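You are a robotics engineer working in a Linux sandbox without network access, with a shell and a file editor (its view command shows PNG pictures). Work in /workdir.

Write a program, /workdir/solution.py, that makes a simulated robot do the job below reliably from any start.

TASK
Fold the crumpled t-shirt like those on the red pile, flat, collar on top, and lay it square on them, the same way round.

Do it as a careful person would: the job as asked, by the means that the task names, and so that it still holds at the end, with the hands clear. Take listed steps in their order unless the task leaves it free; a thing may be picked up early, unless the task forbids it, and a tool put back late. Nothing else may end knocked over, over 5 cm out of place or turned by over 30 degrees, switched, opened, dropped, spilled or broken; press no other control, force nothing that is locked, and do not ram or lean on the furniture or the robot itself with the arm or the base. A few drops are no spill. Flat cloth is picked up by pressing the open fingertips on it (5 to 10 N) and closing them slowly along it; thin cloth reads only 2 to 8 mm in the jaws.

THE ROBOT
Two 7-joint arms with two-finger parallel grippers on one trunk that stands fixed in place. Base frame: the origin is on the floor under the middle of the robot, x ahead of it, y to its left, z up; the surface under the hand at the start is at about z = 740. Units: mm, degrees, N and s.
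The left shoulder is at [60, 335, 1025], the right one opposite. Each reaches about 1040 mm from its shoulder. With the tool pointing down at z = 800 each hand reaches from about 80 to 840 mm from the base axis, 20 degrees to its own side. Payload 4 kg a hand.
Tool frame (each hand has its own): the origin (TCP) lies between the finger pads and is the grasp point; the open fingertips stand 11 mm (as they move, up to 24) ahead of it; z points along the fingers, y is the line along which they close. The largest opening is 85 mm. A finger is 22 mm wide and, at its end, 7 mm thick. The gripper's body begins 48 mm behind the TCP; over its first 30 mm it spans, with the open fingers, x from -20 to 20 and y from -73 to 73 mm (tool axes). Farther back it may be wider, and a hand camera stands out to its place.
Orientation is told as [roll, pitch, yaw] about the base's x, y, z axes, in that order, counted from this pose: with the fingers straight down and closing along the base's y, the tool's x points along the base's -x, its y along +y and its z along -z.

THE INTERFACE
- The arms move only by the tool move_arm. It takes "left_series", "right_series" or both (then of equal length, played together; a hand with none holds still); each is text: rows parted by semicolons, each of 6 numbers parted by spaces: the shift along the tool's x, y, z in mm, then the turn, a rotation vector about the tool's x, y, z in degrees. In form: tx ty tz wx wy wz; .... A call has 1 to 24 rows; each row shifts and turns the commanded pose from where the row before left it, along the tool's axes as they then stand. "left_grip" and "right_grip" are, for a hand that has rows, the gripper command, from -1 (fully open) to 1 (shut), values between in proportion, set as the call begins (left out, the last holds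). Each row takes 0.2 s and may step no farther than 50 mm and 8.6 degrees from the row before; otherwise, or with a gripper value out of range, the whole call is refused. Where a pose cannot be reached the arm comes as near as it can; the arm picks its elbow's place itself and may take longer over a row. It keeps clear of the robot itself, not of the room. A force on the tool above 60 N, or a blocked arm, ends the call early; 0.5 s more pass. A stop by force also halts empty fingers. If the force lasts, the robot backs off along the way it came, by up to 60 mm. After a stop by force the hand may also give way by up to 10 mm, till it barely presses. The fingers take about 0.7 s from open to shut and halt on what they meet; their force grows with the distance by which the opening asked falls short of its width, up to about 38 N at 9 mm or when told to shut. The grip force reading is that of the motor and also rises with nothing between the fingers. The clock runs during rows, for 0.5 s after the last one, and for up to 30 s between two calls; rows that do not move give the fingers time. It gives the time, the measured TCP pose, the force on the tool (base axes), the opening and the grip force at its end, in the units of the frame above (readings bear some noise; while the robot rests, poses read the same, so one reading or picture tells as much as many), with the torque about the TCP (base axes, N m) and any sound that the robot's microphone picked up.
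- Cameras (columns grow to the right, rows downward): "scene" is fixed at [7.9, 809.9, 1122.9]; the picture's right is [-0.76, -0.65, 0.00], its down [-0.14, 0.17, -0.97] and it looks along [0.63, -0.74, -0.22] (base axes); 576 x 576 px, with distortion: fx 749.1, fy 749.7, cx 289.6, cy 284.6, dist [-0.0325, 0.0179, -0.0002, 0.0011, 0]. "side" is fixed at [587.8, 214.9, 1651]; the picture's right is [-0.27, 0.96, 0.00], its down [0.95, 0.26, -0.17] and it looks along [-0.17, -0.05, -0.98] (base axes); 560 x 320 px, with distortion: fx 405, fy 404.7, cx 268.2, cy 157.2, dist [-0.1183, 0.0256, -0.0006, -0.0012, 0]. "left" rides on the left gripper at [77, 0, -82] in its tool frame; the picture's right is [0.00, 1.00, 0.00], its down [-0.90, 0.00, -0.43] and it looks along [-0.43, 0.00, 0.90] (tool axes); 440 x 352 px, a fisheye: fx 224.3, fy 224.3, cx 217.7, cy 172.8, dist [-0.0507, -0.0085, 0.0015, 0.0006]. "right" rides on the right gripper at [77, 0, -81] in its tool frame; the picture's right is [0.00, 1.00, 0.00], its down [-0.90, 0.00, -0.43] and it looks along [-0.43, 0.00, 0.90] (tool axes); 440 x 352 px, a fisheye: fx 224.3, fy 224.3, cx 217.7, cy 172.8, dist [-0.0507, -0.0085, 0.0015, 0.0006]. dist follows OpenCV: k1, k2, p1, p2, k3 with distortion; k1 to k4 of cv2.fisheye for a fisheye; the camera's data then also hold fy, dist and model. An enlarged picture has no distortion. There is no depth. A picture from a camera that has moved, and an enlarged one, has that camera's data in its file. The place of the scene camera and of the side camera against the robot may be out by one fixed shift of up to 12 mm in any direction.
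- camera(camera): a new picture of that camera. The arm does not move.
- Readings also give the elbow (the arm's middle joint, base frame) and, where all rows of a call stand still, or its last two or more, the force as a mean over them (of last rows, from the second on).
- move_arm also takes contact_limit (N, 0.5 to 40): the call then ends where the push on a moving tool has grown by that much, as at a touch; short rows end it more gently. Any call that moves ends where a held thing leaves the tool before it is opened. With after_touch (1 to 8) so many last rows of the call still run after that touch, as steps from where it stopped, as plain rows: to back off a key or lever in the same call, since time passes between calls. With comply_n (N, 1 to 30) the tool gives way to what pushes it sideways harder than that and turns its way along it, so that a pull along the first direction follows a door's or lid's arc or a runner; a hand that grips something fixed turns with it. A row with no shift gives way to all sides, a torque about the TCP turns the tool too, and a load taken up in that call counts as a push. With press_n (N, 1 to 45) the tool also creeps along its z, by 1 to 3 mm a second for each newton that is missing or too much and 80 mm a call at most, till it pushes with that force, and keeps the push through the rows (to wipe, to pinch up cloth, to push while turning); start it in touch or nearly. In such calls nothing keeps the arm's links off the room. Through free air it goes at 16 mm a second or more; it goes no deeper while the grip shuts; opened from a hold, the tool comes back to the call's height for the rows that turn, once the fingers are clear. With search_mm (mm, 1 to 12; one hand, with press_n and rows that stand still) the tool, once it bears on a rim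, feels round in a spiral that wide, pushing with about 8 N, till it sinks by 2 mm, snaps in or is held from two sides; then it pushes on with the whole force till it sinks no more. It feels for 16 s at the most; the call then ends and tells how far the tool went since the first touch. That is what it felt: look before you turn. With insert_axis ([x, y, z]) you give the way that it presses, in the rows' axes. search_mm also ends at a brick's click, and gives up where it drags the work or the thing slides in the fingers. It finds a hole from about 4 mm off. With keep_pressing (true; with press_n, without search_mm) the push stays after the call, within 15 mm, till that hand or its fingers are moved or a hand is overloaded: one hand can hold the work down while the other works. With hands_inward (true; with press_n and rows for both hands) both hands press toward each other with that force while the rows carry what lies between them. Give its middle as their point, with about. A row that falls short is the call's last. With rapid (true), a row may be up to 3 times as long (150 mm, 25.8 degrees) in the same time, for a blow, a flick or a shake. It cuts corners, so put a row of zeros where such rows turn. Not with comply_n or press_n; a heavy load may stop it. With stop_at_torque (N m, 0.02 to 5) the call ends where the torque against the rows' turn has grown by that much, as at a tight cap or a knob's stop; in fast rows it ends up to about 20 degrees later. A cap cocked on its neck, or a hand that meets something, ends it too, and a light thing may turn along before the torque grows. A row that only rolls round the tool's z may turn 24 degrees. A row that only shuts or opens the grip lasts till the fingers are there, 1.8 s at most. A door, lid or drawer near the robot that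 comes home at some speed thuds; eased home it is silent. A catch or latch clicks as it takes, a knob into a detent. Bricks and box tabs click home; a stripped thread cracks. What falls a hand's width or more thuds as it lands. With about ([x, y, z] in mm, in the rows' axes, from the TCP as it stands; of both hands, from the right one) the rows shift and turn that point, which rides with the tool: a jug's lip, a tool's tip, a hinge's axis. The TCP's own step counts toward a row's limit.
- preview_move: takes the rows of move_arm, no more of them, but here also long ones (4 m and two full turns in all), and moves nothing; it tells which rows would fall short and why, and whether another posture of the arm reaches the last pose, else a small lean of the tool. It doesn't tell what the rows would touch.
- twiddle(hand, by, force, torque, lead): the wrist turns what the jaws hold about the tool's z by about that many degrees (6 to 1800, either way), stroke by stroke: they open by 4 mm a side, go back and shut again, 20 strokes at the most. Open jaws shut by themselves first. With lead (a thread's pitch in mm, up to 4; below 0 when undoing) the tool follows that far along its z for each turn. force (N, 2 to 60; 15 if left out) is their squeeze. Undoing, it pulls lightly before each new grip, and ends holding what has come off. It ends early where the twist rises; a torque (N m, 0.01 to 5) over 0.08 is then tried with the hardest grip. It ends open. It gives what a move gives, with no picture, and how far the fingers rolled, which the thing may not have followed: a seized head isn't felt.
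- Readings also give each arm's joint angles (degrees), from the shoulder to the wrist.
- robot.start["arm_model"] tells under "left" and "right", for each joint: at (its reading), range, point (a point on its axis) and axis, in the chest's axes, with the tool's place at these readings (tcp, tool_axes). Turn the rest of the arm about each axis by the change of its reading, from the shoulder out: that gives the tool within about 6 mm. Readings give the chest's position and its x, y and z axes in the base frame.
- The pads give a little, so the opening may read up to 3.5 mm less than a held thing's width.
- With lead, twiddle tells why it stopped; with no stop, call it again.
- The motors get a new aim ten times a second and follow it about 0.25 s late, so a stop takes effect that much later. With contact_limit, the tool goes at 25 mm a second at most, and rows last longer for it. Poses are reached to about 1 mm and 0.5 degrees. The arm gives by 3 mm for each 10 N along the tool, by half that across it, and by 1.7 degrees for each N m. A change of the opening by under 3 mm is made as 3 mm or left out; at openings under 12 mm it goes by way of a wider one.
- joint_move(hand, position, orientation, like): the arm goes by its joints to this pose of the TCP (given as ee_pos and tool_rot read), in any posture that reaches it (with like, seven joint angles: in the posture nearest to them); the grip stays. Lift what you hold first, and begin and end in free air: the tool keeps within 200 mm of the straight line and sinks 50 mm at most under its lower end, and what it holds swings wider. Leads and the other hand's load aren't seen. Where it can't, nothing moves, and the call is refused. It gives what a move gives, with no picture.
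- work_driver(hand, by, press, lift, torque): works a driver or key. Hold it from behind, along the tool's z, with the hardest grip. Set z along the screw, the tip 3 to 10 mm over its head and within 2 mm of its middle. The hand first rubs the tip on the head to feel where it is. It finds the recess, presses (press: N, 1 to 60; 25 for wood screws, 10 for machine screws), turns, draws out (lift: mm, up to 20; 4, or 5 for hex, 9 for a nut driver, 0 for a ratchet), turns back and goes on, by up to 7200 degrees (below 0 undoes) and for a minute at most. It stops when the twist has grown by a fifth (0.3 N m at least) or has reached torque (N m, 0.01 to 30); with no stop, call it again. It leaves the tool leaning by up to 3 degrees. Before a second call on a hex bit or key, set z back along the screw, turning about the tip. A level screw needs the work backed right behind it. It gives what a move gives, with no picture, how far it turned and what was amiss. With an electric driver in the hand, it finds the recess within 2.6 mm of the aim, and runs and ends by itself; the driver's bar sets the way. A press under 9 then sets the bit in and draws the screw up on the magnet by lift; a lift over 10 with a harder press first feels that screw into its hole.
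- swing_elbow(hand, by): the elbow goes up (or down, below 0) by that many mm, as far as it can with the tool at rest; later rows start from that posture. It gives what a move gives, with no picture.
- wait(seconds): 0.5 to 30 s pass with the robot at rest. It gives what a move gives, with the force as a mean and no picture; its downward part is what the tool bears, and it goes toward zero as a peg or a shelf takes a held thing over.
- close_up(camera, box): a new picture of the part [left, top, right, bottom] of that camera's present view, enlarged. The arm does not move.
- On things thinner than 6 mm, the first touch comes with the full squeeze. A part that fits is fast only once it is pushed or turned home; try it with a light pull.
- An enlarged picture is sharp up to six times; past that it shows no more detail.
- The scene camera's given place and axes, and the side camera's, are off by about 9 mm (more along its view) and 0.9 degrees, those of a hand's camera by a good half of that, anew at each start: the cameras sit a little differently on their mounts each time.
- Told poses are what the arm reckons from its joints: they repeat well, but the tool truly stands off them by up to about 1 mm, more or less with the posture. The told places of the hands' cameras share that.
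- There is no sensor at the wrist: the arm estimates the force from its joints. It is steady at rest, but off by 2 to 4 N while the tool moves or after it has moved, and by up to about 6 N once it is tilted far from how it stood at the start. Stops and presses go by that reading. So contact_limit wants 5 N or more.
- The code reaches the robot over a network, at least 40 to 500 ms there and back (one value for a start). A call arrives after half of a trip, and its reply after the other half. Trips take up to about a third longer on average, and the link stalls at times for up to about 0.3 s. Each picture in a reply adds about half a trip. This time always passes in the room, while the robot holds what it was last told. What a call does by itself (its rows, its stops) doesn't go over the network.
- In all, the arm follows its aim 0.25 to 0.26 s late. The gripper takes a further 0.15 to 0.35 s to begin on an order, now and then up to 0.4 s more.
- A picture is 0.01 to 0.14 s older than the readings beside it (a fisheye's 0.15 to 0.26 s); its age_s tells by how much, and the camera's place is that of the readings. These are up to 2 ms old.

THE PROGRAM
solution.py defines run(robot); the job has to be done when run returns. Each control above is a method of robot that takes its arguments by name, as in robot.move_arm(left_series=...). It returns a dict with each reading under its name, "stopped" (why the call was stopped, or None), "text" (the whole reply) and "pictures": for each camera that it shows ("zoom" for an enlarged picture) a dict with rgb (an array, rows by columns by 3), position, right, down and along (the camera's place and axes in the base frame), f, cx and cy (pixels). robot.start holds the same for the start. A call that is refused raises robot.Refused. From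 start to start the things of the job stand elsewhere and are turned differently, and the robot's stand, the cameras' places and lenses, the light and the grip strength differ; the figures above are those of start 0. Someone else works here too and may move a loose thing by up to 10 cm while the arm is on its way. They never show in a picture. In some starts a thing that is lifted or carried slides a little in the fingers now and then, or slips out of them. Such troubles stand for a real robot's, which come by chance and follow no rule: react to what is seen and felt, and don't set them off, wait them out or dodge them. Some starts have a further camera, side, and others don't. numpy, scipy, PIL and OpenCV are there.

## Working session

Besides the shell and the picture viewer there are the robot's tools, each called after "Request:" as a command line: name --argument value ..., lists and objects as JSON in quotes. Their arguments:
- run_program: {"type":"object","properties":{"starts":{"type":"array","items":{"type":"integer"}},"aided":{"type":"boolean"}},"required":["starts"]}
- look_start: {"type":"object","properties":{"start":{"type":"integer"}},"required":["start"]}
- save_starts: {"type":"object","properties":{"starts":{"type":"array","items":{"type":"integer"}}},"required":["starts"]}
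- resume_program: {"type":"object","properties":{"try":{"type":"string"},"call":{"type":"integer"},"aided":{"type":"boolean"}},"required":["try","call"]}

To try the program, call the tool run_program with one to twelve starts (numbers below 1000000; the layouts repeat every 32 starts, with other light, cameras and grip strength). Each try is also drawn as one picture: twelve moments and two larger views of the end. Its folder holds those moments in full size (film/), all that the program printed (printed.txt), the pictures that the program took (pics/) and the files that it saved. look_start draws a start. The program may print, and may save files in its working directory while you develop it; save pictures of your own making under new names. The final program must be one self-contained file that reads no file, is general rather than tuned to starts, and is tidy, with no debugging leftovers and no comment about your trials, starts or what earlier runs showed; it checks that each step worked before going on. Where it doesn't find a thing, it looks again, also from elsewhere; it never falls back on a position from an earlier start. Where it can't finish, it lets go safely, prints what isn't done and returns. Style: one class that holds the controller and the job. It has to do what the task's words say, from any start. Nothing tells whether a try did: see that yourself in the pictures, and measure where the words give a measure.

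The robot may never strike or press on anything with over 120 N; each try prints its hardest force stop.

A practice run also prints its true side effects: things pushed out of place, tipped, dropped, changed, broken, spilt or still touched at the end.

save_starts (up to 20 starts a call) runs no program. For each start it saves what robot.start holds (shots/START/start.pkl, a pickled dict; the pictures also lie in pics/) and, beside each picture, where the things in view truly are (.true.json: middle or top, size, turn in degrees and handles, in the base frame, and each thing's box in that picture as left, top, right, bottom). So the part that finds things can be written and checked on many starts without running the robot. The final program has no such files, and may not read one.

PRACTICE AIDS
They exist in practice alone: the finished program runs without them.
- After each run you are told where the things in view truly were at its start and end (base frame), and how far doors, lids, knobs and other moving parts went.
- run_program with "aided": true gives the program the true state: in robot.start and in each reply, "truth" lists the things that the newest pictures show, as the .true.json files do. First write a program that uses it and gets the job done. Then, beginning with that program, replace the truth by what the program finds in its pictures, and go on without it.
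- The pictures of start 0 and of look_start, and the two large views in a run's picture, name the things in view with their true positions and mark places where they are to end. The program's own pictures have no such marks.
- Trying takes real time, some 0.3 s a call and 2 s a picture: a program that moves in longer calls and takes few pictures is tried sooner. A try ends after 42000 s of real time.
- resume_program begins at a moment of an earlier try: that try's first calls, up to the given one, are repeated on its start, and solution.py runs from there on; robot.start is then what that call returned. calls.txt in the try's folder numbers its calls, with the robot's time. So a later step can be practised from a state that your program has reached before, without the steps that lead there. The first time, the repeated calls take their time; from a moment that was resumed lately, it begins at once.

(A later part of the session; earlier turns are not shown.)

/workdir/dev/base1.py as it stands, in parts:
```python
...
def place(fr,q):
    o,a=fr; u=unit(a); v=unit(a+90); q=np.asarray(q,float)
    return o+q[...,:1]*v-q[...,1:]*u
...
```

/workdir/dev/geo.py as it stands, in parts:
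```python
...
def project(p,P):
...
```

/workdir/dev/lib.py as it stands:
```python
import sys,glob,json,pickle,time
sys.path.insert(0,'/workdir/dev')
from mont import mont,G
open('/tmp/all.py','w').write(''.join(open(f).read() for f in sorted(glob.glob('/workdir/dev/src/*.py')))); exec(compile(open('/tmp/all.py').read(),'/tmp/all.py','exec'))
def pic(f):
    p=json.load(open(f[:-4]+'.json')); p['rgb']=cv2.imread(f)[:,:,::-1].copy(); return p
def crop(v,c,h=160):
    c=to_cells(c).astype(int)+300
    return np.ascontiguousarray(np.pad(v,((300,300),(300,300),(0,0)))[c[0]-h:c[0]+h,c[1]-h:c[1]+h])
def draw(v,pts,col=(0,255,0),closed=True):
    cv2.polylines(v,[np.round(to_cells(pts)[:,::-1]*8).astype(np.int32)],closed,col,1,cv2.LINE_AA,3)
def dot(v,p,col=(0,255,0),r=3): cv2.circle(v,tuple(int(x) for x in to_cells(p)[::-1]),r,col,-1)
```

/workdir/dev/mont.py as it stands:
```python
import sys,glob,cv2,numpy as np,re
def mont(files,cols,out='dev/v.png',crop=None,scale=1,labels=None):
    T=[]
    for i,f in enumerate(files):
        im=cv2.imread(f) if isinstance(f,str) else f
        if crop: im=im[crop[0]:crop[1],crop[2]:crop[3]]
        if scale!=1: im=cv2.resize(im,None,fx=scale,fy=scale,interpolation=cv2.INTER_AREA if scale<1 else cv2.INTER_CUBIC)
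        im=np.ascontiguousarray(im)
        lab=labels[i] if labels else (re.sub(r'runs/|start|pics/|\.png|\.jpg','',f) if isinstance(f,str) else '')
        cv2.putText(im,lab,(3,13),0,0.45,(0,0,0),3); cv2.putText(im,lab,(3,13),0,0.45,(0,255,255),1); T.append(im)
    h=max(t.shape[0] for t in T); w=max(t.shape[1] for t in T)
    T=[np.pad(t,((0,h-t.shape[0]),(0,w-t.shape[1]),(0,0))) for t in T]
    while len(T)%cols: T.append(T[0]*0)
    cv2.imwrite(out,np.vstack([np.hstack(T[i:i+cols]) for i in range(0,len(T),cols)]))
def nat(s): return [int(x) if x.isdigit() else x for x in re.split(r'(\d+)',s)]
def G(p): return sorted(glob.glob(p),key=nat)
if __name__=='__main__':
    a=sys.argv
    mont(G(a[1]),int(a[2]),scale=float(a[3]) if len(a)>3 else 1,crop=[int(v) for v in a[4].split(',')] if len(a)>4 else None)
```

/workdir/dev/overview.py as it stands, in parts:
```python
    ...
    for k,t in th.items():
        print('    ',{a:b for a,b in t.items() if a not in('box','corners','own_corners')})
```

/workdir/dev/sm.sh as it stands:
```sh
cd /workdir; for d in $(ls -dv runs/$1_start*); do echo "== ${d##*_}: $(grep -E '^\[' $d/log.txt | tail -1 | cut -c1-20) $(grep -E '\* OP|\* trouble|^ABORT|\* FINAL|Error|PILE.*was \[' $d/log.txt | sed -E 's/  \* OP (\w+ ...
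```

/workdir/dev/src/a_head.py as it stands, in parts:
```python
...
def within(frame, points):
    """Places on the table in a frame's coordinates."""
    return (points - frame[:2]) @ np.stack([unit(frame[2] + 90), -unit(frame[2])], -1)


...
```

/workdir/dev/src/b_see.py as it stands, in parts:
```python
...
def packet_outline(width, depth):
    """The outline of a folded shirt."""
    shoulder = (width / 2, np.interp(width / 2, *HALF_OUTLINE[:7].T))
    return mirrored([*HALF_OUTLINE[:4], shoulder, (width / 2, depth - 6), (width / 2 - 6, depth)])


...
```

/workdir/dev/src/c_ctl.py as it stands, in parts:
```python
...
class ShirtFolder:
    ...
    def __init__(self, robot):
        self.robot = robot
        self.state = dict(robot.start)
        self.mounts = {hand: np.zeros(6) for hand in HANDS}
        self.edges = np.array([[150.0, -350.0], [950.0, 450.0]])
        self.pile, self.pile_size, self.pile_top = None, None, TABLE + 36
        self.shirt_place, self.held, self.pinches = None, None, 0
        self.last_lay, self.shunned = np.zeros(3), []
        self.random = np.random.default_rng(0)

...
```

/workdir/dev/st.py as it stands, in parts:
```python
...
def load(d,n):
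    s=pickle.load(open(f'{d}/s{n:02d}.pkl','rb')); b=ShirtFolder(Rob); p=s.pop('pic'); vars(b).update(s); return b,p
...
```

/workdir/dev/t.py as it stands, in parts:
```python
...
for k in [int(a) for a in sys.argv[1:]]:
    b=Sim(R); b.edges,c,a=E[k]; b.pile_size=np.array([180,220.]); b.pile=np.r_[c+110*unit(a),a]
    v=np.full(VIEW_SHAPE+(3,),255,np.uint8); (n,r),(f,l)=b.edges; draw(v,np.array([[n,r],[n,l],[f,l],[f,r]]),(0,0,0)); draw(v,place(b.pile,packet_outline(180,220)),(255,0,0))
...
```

Request:
run_program --starts '[12,13,14,15,16,17,18,19,20,21,22,23]' --aided true

```text
start 12: the program ran to its end; ended at 410 s after 173 calls; force stops 0; side effects: none; picture: runs/020_start12/film.png
truly, at the start (base frame, mm): red kids t-shirt middle [498.0, -101.0, 766.0], its own corners (two of the hem, then the upper outer ends) [[512.0, -114.0, 741.0], [503.0, -48.0, 741.0], [497.0, -6.0, 745.0], [530.0, -195.0, 741.0]], the middle of its top edge [543.0, 5.0, 741.0], 24% lying open; folded kids t-shirt middle [471.0, -324.0, 771.0], turned -90.0 degrees; folded kids t-shirt middle [481.0, -321.0, 750.0], turned -93.0 degrees
truly, at the end (base frame, mm): red kids t-shirt middle [510.0, 68.0, 744.0], its own corners (two of the hem, then the upper outer ends) [[269.0, 205.0, 742.0], [305.0, -102.0, 749.0], [629.0, -109.0, 741.0], [572.0, 304.0, 749.0]], the middle of its top edge [701.0, 83.0, 742.0], 94% lying open; folded kids t-shirt middle [471.0, -324.0, 771.0], turned -90.0 degrees; folded kids t-shirt middle [481.0, -321.0, 750.0], turned -93.0 degrees

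start 13: the program ran to its end; ended at 1304 s after 525 calls; force stops 0; side effects: promo shirt is still touched; picture: runs/020_start13/film.png
truly, at the start (base frame, mm): red kids t-shirt middle [375.0, 17.0, 766.0], its own corners (two of the hem, then the upper outer ends) [[389.0, 4.0, 741.0], [381.0, 71.0, 741.0], [375.0, 112.0, 745.0], [406.0, -77.0, 741.0]], the middle of its top edge [421.0, 123.0, 741.0], 24% lying open; folded kids t-shirt middle [406.0, -319.0, 771.0], turned -89.0 degrees; folded kids t-shirt middle [416.0, -315.0, 750.0], turned -92.0 degrees
truly, at the end (base frame, mm): red kids t-shirt middle [553.0, 16.0, 760.0], its own corners (two of the hem, then the upper outer ends) [[411.0, 203.0, 748.0], [326.0, -83.0, 742.0], [550.0, -220.0, 790.0], [636.0, 229.0, 788.0]], the middle of its top edge [561.0, 10.0, 746.0], 64% lying open; folded kids t-shirt middle [416.0, -315.0, 750.0], turned -91.0 degrees; folded kids t-shirt middle [406.0, -319.0, 771.0], turned -89.0 degrees

start 14: the program ran to its end; ended at 1402 s after 554 calls; force stops 0; side effects: promo shirt is still touched; picture: runs/020_start14/film.png
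truly, at the start (base frame, mm): red kids t-shirt middle [479.0, 383.0, 766.0], its own corners (two of the hem, then the upper outer ends) [[498.0, 385.0, 741.0], [443.0, 423.0, 741.0], [409.0, 447.0, 745.0], [570.0, 343.0, 741.0]], the middle of its top edge [432.0, 488.0, 741.0], 24% lying open; folded kids t-shirt middle [401.0, 106.0, 771.0], turned -88.0 degrees; folded kids t-shirt middle [411.0, 111.0, 750.0], turned -91.0 degrees
truly, at the end (base frame, mm): red kids t-shirt middle [437.0, 220.0, 1027.0], its own corners (two of the hem, then the upper outer ends) [[434.0, 418.0, 890.0], [419.0, 127.0, 819.0], [440.0, -19.0, 1119.0], [447.0, 358.0, 1113.0]], the middle of its top edge [455.0, 186.0, 989.0], 16% lying open; folded kids t-shirt middle [401.0, 106.0, 771.0], turned -88.0 degrees; folded kids t-shirt middle [411.0, 111.0, 750.0], turned -91.0 degrees

start 15: the program ran to its end; ended at 1217 s after 431 calls; force stops 0; side effects: none; picture: runs/020_start15/film.png
truly, at the start (base frame, mm): red kids t-shirt middle [491.0, 344.0, 766.0], its own corners (two of the hem, then the upper outer ends) [[507.0, 333.0, 741.0], [488.0, 397.0, 741.0], [475.0, 438.0, 745.0], [537.0, 256.0, 741.0]], the middle of its top edge [519.0, 455.0, 741.0], 24% lying open; folded kids t-shirt middle [471.0, 64.0, 771.0], turned -72.0 degrees; folded kids t-shirt middle [480.0, 74.0, 750.0], turned -75.0 degrees
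truly, at the end (base frame, mm): red kids t-shirt middle [472.0, 63.0, 795.0], its own corners (two of the hem, then the upper outer ends) [[540.0, 141.0, 788.0], [594.0, 15.0, 783.0], [502.0, 109.0, 791.0], [524.0, 61.0, 797.0]], the middle of its top edge [584.0, 82.0, 783.0], 28% lying open

start 16: the program ran to its end; ended at 1120 s after 425 calls; force stops 0; side effects: none; picture: runs/020_start16/film.png
truly, at the start (base frame, mm): red kids t-shirt middle [535.0, -185.0, 766.0], its own corners (two of the hem, then the upper outer ends) [[554.0, -185.0, 741.0], [501.0, -144.0, 741.0], [467.0, -119.0, 745.0], [623.0, -229.0, 741.0]], the middle of its top edge [492.0, -78.0, 741.0], 24% lying open; folded kids t-shirt middle [599.0, -455.0, 771.0], turned -80.0 degrees; folded kids t-shirt middle [610.0, -443.0, 750.0], turned -82.0 degrees
truly, at the end (base frame, mm): red kids t-shirt middle [585.0, -461.0, 794.0], its own corners (two of the hem, then the upper outer ends) [[678.0, -421.0, 789.0], [705.0, -493.0, 791.0], [649.0, -489.0, 803.0], [632.0, -471.0, 798.0]], the middle of its top edge [684.0, -434.0, 791.0], 27% lying open; folded kids t-shirt middle [592.0, -457.0, 771.0], turned -80.0 degrees; folded kids t-shirt middle [603.0, -445.0, 750.0], turned -83.0 degrees

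start 17: the program ran to its end; ended at 1413 s after 523 calls; force stops 0; side effects: promo shirt is still touched; picture: runs/020_start17/film.png
truly, at the start (base frame, mm): red kids t-shirt middle [576.0, 70.0, 766.0], its own corners (two of the hem, then the upper outer ends) [[594.0, 65.0, 741.0], [554.0, 119.0, 741.0], [529.0, 152.0, 745.0], [649.0, 3.0, 741.0]], the middle of its top edge [564.0, 184.0, 741.0], 24% lying open; folded kids t-shirt middle [651.0, -277.0, 771.0], turned -61.0 degrees; folded kids t-shirt middle [657.0, -272.0, 750.0], turned -63.0 degrees
truly, at the end (base frame, mm): red kids t-shirt middle [519.0, 92.0, 744.0], its own corners (two of the hem, then the upper outer ends) [[576.0, -162.0, 743.0], [787.0, 59.0, 742.0], [566.0, 266.0, 741.0], [327.0, 18.0, 741.0]], the middle of its top edge [371.0, 220.0, 742.0], 92% lying open

start 18: the program ran to its end; ended at 1371 s after 557 calls; force stops 0; side effects: promo shirt is still touched; picture: runs/020_start18/film.png
truly, at the start (base frame, mm): red kids t-shirt middle [492.0, 242.0, 766.0], its own corners (two of the hem, then the upper outer ends) [[509.0, 233.0, 741.0], [482.0, 295.0, 741.0], [466.0, 334.0, 745.0], [548.0, 161.0, 741.0]], the middle of its top edge [507.0, 356.0, 741.0], 24% lying open; folded kids t-shirt middle [419.0, -75.0, 771.0], turned -75.0 degrees; folded kids t-shirt middle [429.0, -62.0, 750.0], turned -77.0 degrees
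truly, at the end (base frame, mm): red kids t-shirt middle [342.0, 192.0, 1019.0], its own corners (two of the hem, then the upper outer ends) [[262.0, 417.0, 1085.0], [344.0, 273.0, 865.0], [304.0, 88.0, 1077.0], [420.0, 256.0, 878.0]], the middle of its top edge [335.0, 90.0, 1061.0], 22% lying open; folded kids t-shirt middle [415.0, -75.0, 771.0], turned -75.0 degrees; folded kids t-shirt middle [425.0, -63.0, 750.0], turned -77.0 degrees

start 19: the program ran to its end; ended at 1387 s after 552 calls; force stops 0; side effects: promo shirt is still touched; picture: runs/020_start19/film.png
truly, at the start (base frame, mm): red kids t-shirt middle [514.0, 41.0, 766.0], its own corners (two of the hem, then the upper outer ends) [[533.0, 37.0, 741.0], [491.0, 89.0, 741.0], [465.0, 122.0, 745.0], [590.0, -23.0, 741.0]], the middle of its top edge [499.0, 155.0, 741.0], 24% lying open; folded kids t-shirt middle [511.0, -313.0, 771.0], turned -66.0 degrees; folded kids t-shirt middle [519.0, -307.0, 750.0], turned -68.0 degrees
truly, at the end (base frame, mm): red kids t-shirt middle [574.0, 45.0, 747.0], its own corners (two of the hem, then the upper outer ends) [[629.0, -126.0, 755.0], [505.0, -31.0, 766.0], [591.0, 306.0, 741.0], [437.0, -105.0, 741.0]], the middle of its top edge [441.0, 152.0, 742.0], 58% lying open; folded kids t-shirt middle [519.0, -307.0, 750.0], turned -68.0 degrees; folded kids t-shirt middle [511.0, -313.0, 771.0], turned -66.0 degrees

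start 20: the program ran to its end; ended at 2205 s after 1088 calls; force stops 0; side effects: promo shirt on the floor; promo pile was pushed out of place; picture: runs/020_start20/film.png
truly, at the start (base frame, mm): red kids t-shirt middle [667.0, 45.0, 766.0], its own corners (two of the hem, then the upper outer ends) [[682.0, 33.0, 741.0], [665.0, 98.0, 741.0], [653.0, 139.0, 745.0], [711.0, -44.0, 741.0]], the middle of its top edge [697.0, 155.0, 741.0], 24% lying open; folded kids t-shirt middle [732.0, -260.0, 771.0], turned -118.0 degrees; folded kids t-shirt middle [741.0, -257.0, 750.0], turned -121.0 degrees
truly, at the end (base frame, mm): red kids t-shirt middle [400.0, 326.0, 17.0], its own corners (two of the hem, then the upper outer ends) [[486.0, 307.0, 4.0], [493.0, 301.0, 16.0], [416.0, 192.0, 12.0], [434.0, 433.0, 2.0]], the middle of its top edge [317.0, 346.0, 13.0], 30% lying open

start 21: the program ran to its end; ended at 1363 s after 607 calls; force stops 0; side effects: promo shirt is still touched; picture: runs/020_start21/film.png
truly, at the start (base frame, mm): red kids t-shirt middle [599.0, 424.0, 766.0], its own corners (two of the hem, then the upper outer ends) [[618.0, 425.0, 741.0], [563.0, 464.0, 741.0], [529.0, 488.0, 745.0], [690.0, 384.0, 741.0]], the middle of its top edge [552.0, 529.0, 741.0], 24% lying open; folded kids t-shirt middle [542.0, 136.0, 771.0], turned -114.0 degrees; folded kids t-shirt middle [551.0, 141.0, 750.0], turned -117.0 degrees
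truly, at the end (base frame, mm): red kids t-shirt middle [616.0, -200.0, 746.0], its own corners (two of the hem, then the upper outer ends) [[467.0, -24.0, 742.0], [389.0, -277.0, 751.0], [732.0, -338.0, 752.0], [754.0, -75.0, 741.0]], the middle of its top edge [807.0, -239.0, 742.0], 81% lying open; folded kids t-shirt middle [541.0, 137.0, 771.0], turned -114.0 degrees; folded kids t-shirt middle [550.0, 141.0, 750.0], turned -117.0 degrees

start 22: the program ran to its end; ended at 963 s after 421 calls; force stops 0; side effects: none; picture: runs/020_start22/film.png
truly, at the start (base frame, mm): red kids t-shirt middle [497.0, -137.0, 766.0], its own corners (two of the hem, then the upper outer ends) [[514.0, -145.0, 741.0], [487.0, -84.0, 741.0], [469.0, -46.0, 745.0], [555.0, -217.0, 741.0]], the middle of its top edge [510.0, -22.0, 741.0], 24% lying open; folded kids t-shirt middle [471.0, -364.0, 771.0], turned -121.0 degrees; folded kids t-shirt middle [479.0, -361.0, 750.0], turned -123.0 degrees
truly, at the end (base frame, mm): red kids t-shirt middle [467.0, -347.0, 796.0], its own corners (two of the hem, then the upper outer ends) [[562.0, -368.0, 792.0], [521.0, -437.0, 786.0], [523.0, -342.0, 801.0], [543.0, -369.0, 791.0]], the middle of its top edge [554.0, -414.0, 782.0], 28% lying open; folded kids t-shirt middle [458.0, -355.0, 771.0], turned -121.0 degrees; folded kids t-shirt middle [467.0, -353.0, 750.0], turned -124.0 degrees

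start 23: the program ran to its end; ended at 1371 s after 559 calls; force stops 0; side effects: promo shirt is still touched; picture: runs/020_start23/film.png
truly, at the start (base frame, mm): red kids t-shirt middle [603.0, -99.0, 766.0], its own corners (two of the hem, then the upper outer ends) [[622.0, -103.0, 741.0], [581.0, -50.0, 741.0], [555.0, -17.0, 745.0], [678.0, -164.0, 741.0]], the middle of its top edge [589.0, 15.0, 741.0], 24% lying open; folded kids t-shirt middle [504.0, -396.0, 771.0], turned -70.0 degrees; folded kids t-shirt middle [512.0, -386.0, 750.0], turned -73.0 degrees
truly, at the end (base frame, mm): red kids t-shirt middle [523.0, 111.0, 754.0], its own corners (two of the hem, then the upper outer ends) [[542.0, -59.0, 745.0], [547.0, 72.0, 787.0], [423.0, 261.0, 741.0], [435.0, 189.0, 749.0]], the middle of its top edge [479.0, 263.0, 743.0], 34% lying open; folded kids t-shirt middle [506.0, -389.0, 750.0], turned -72.0 degrees; folded kids t-shirt middle [497.0, -398.0, 771.0], turned -70.0 degrees
```

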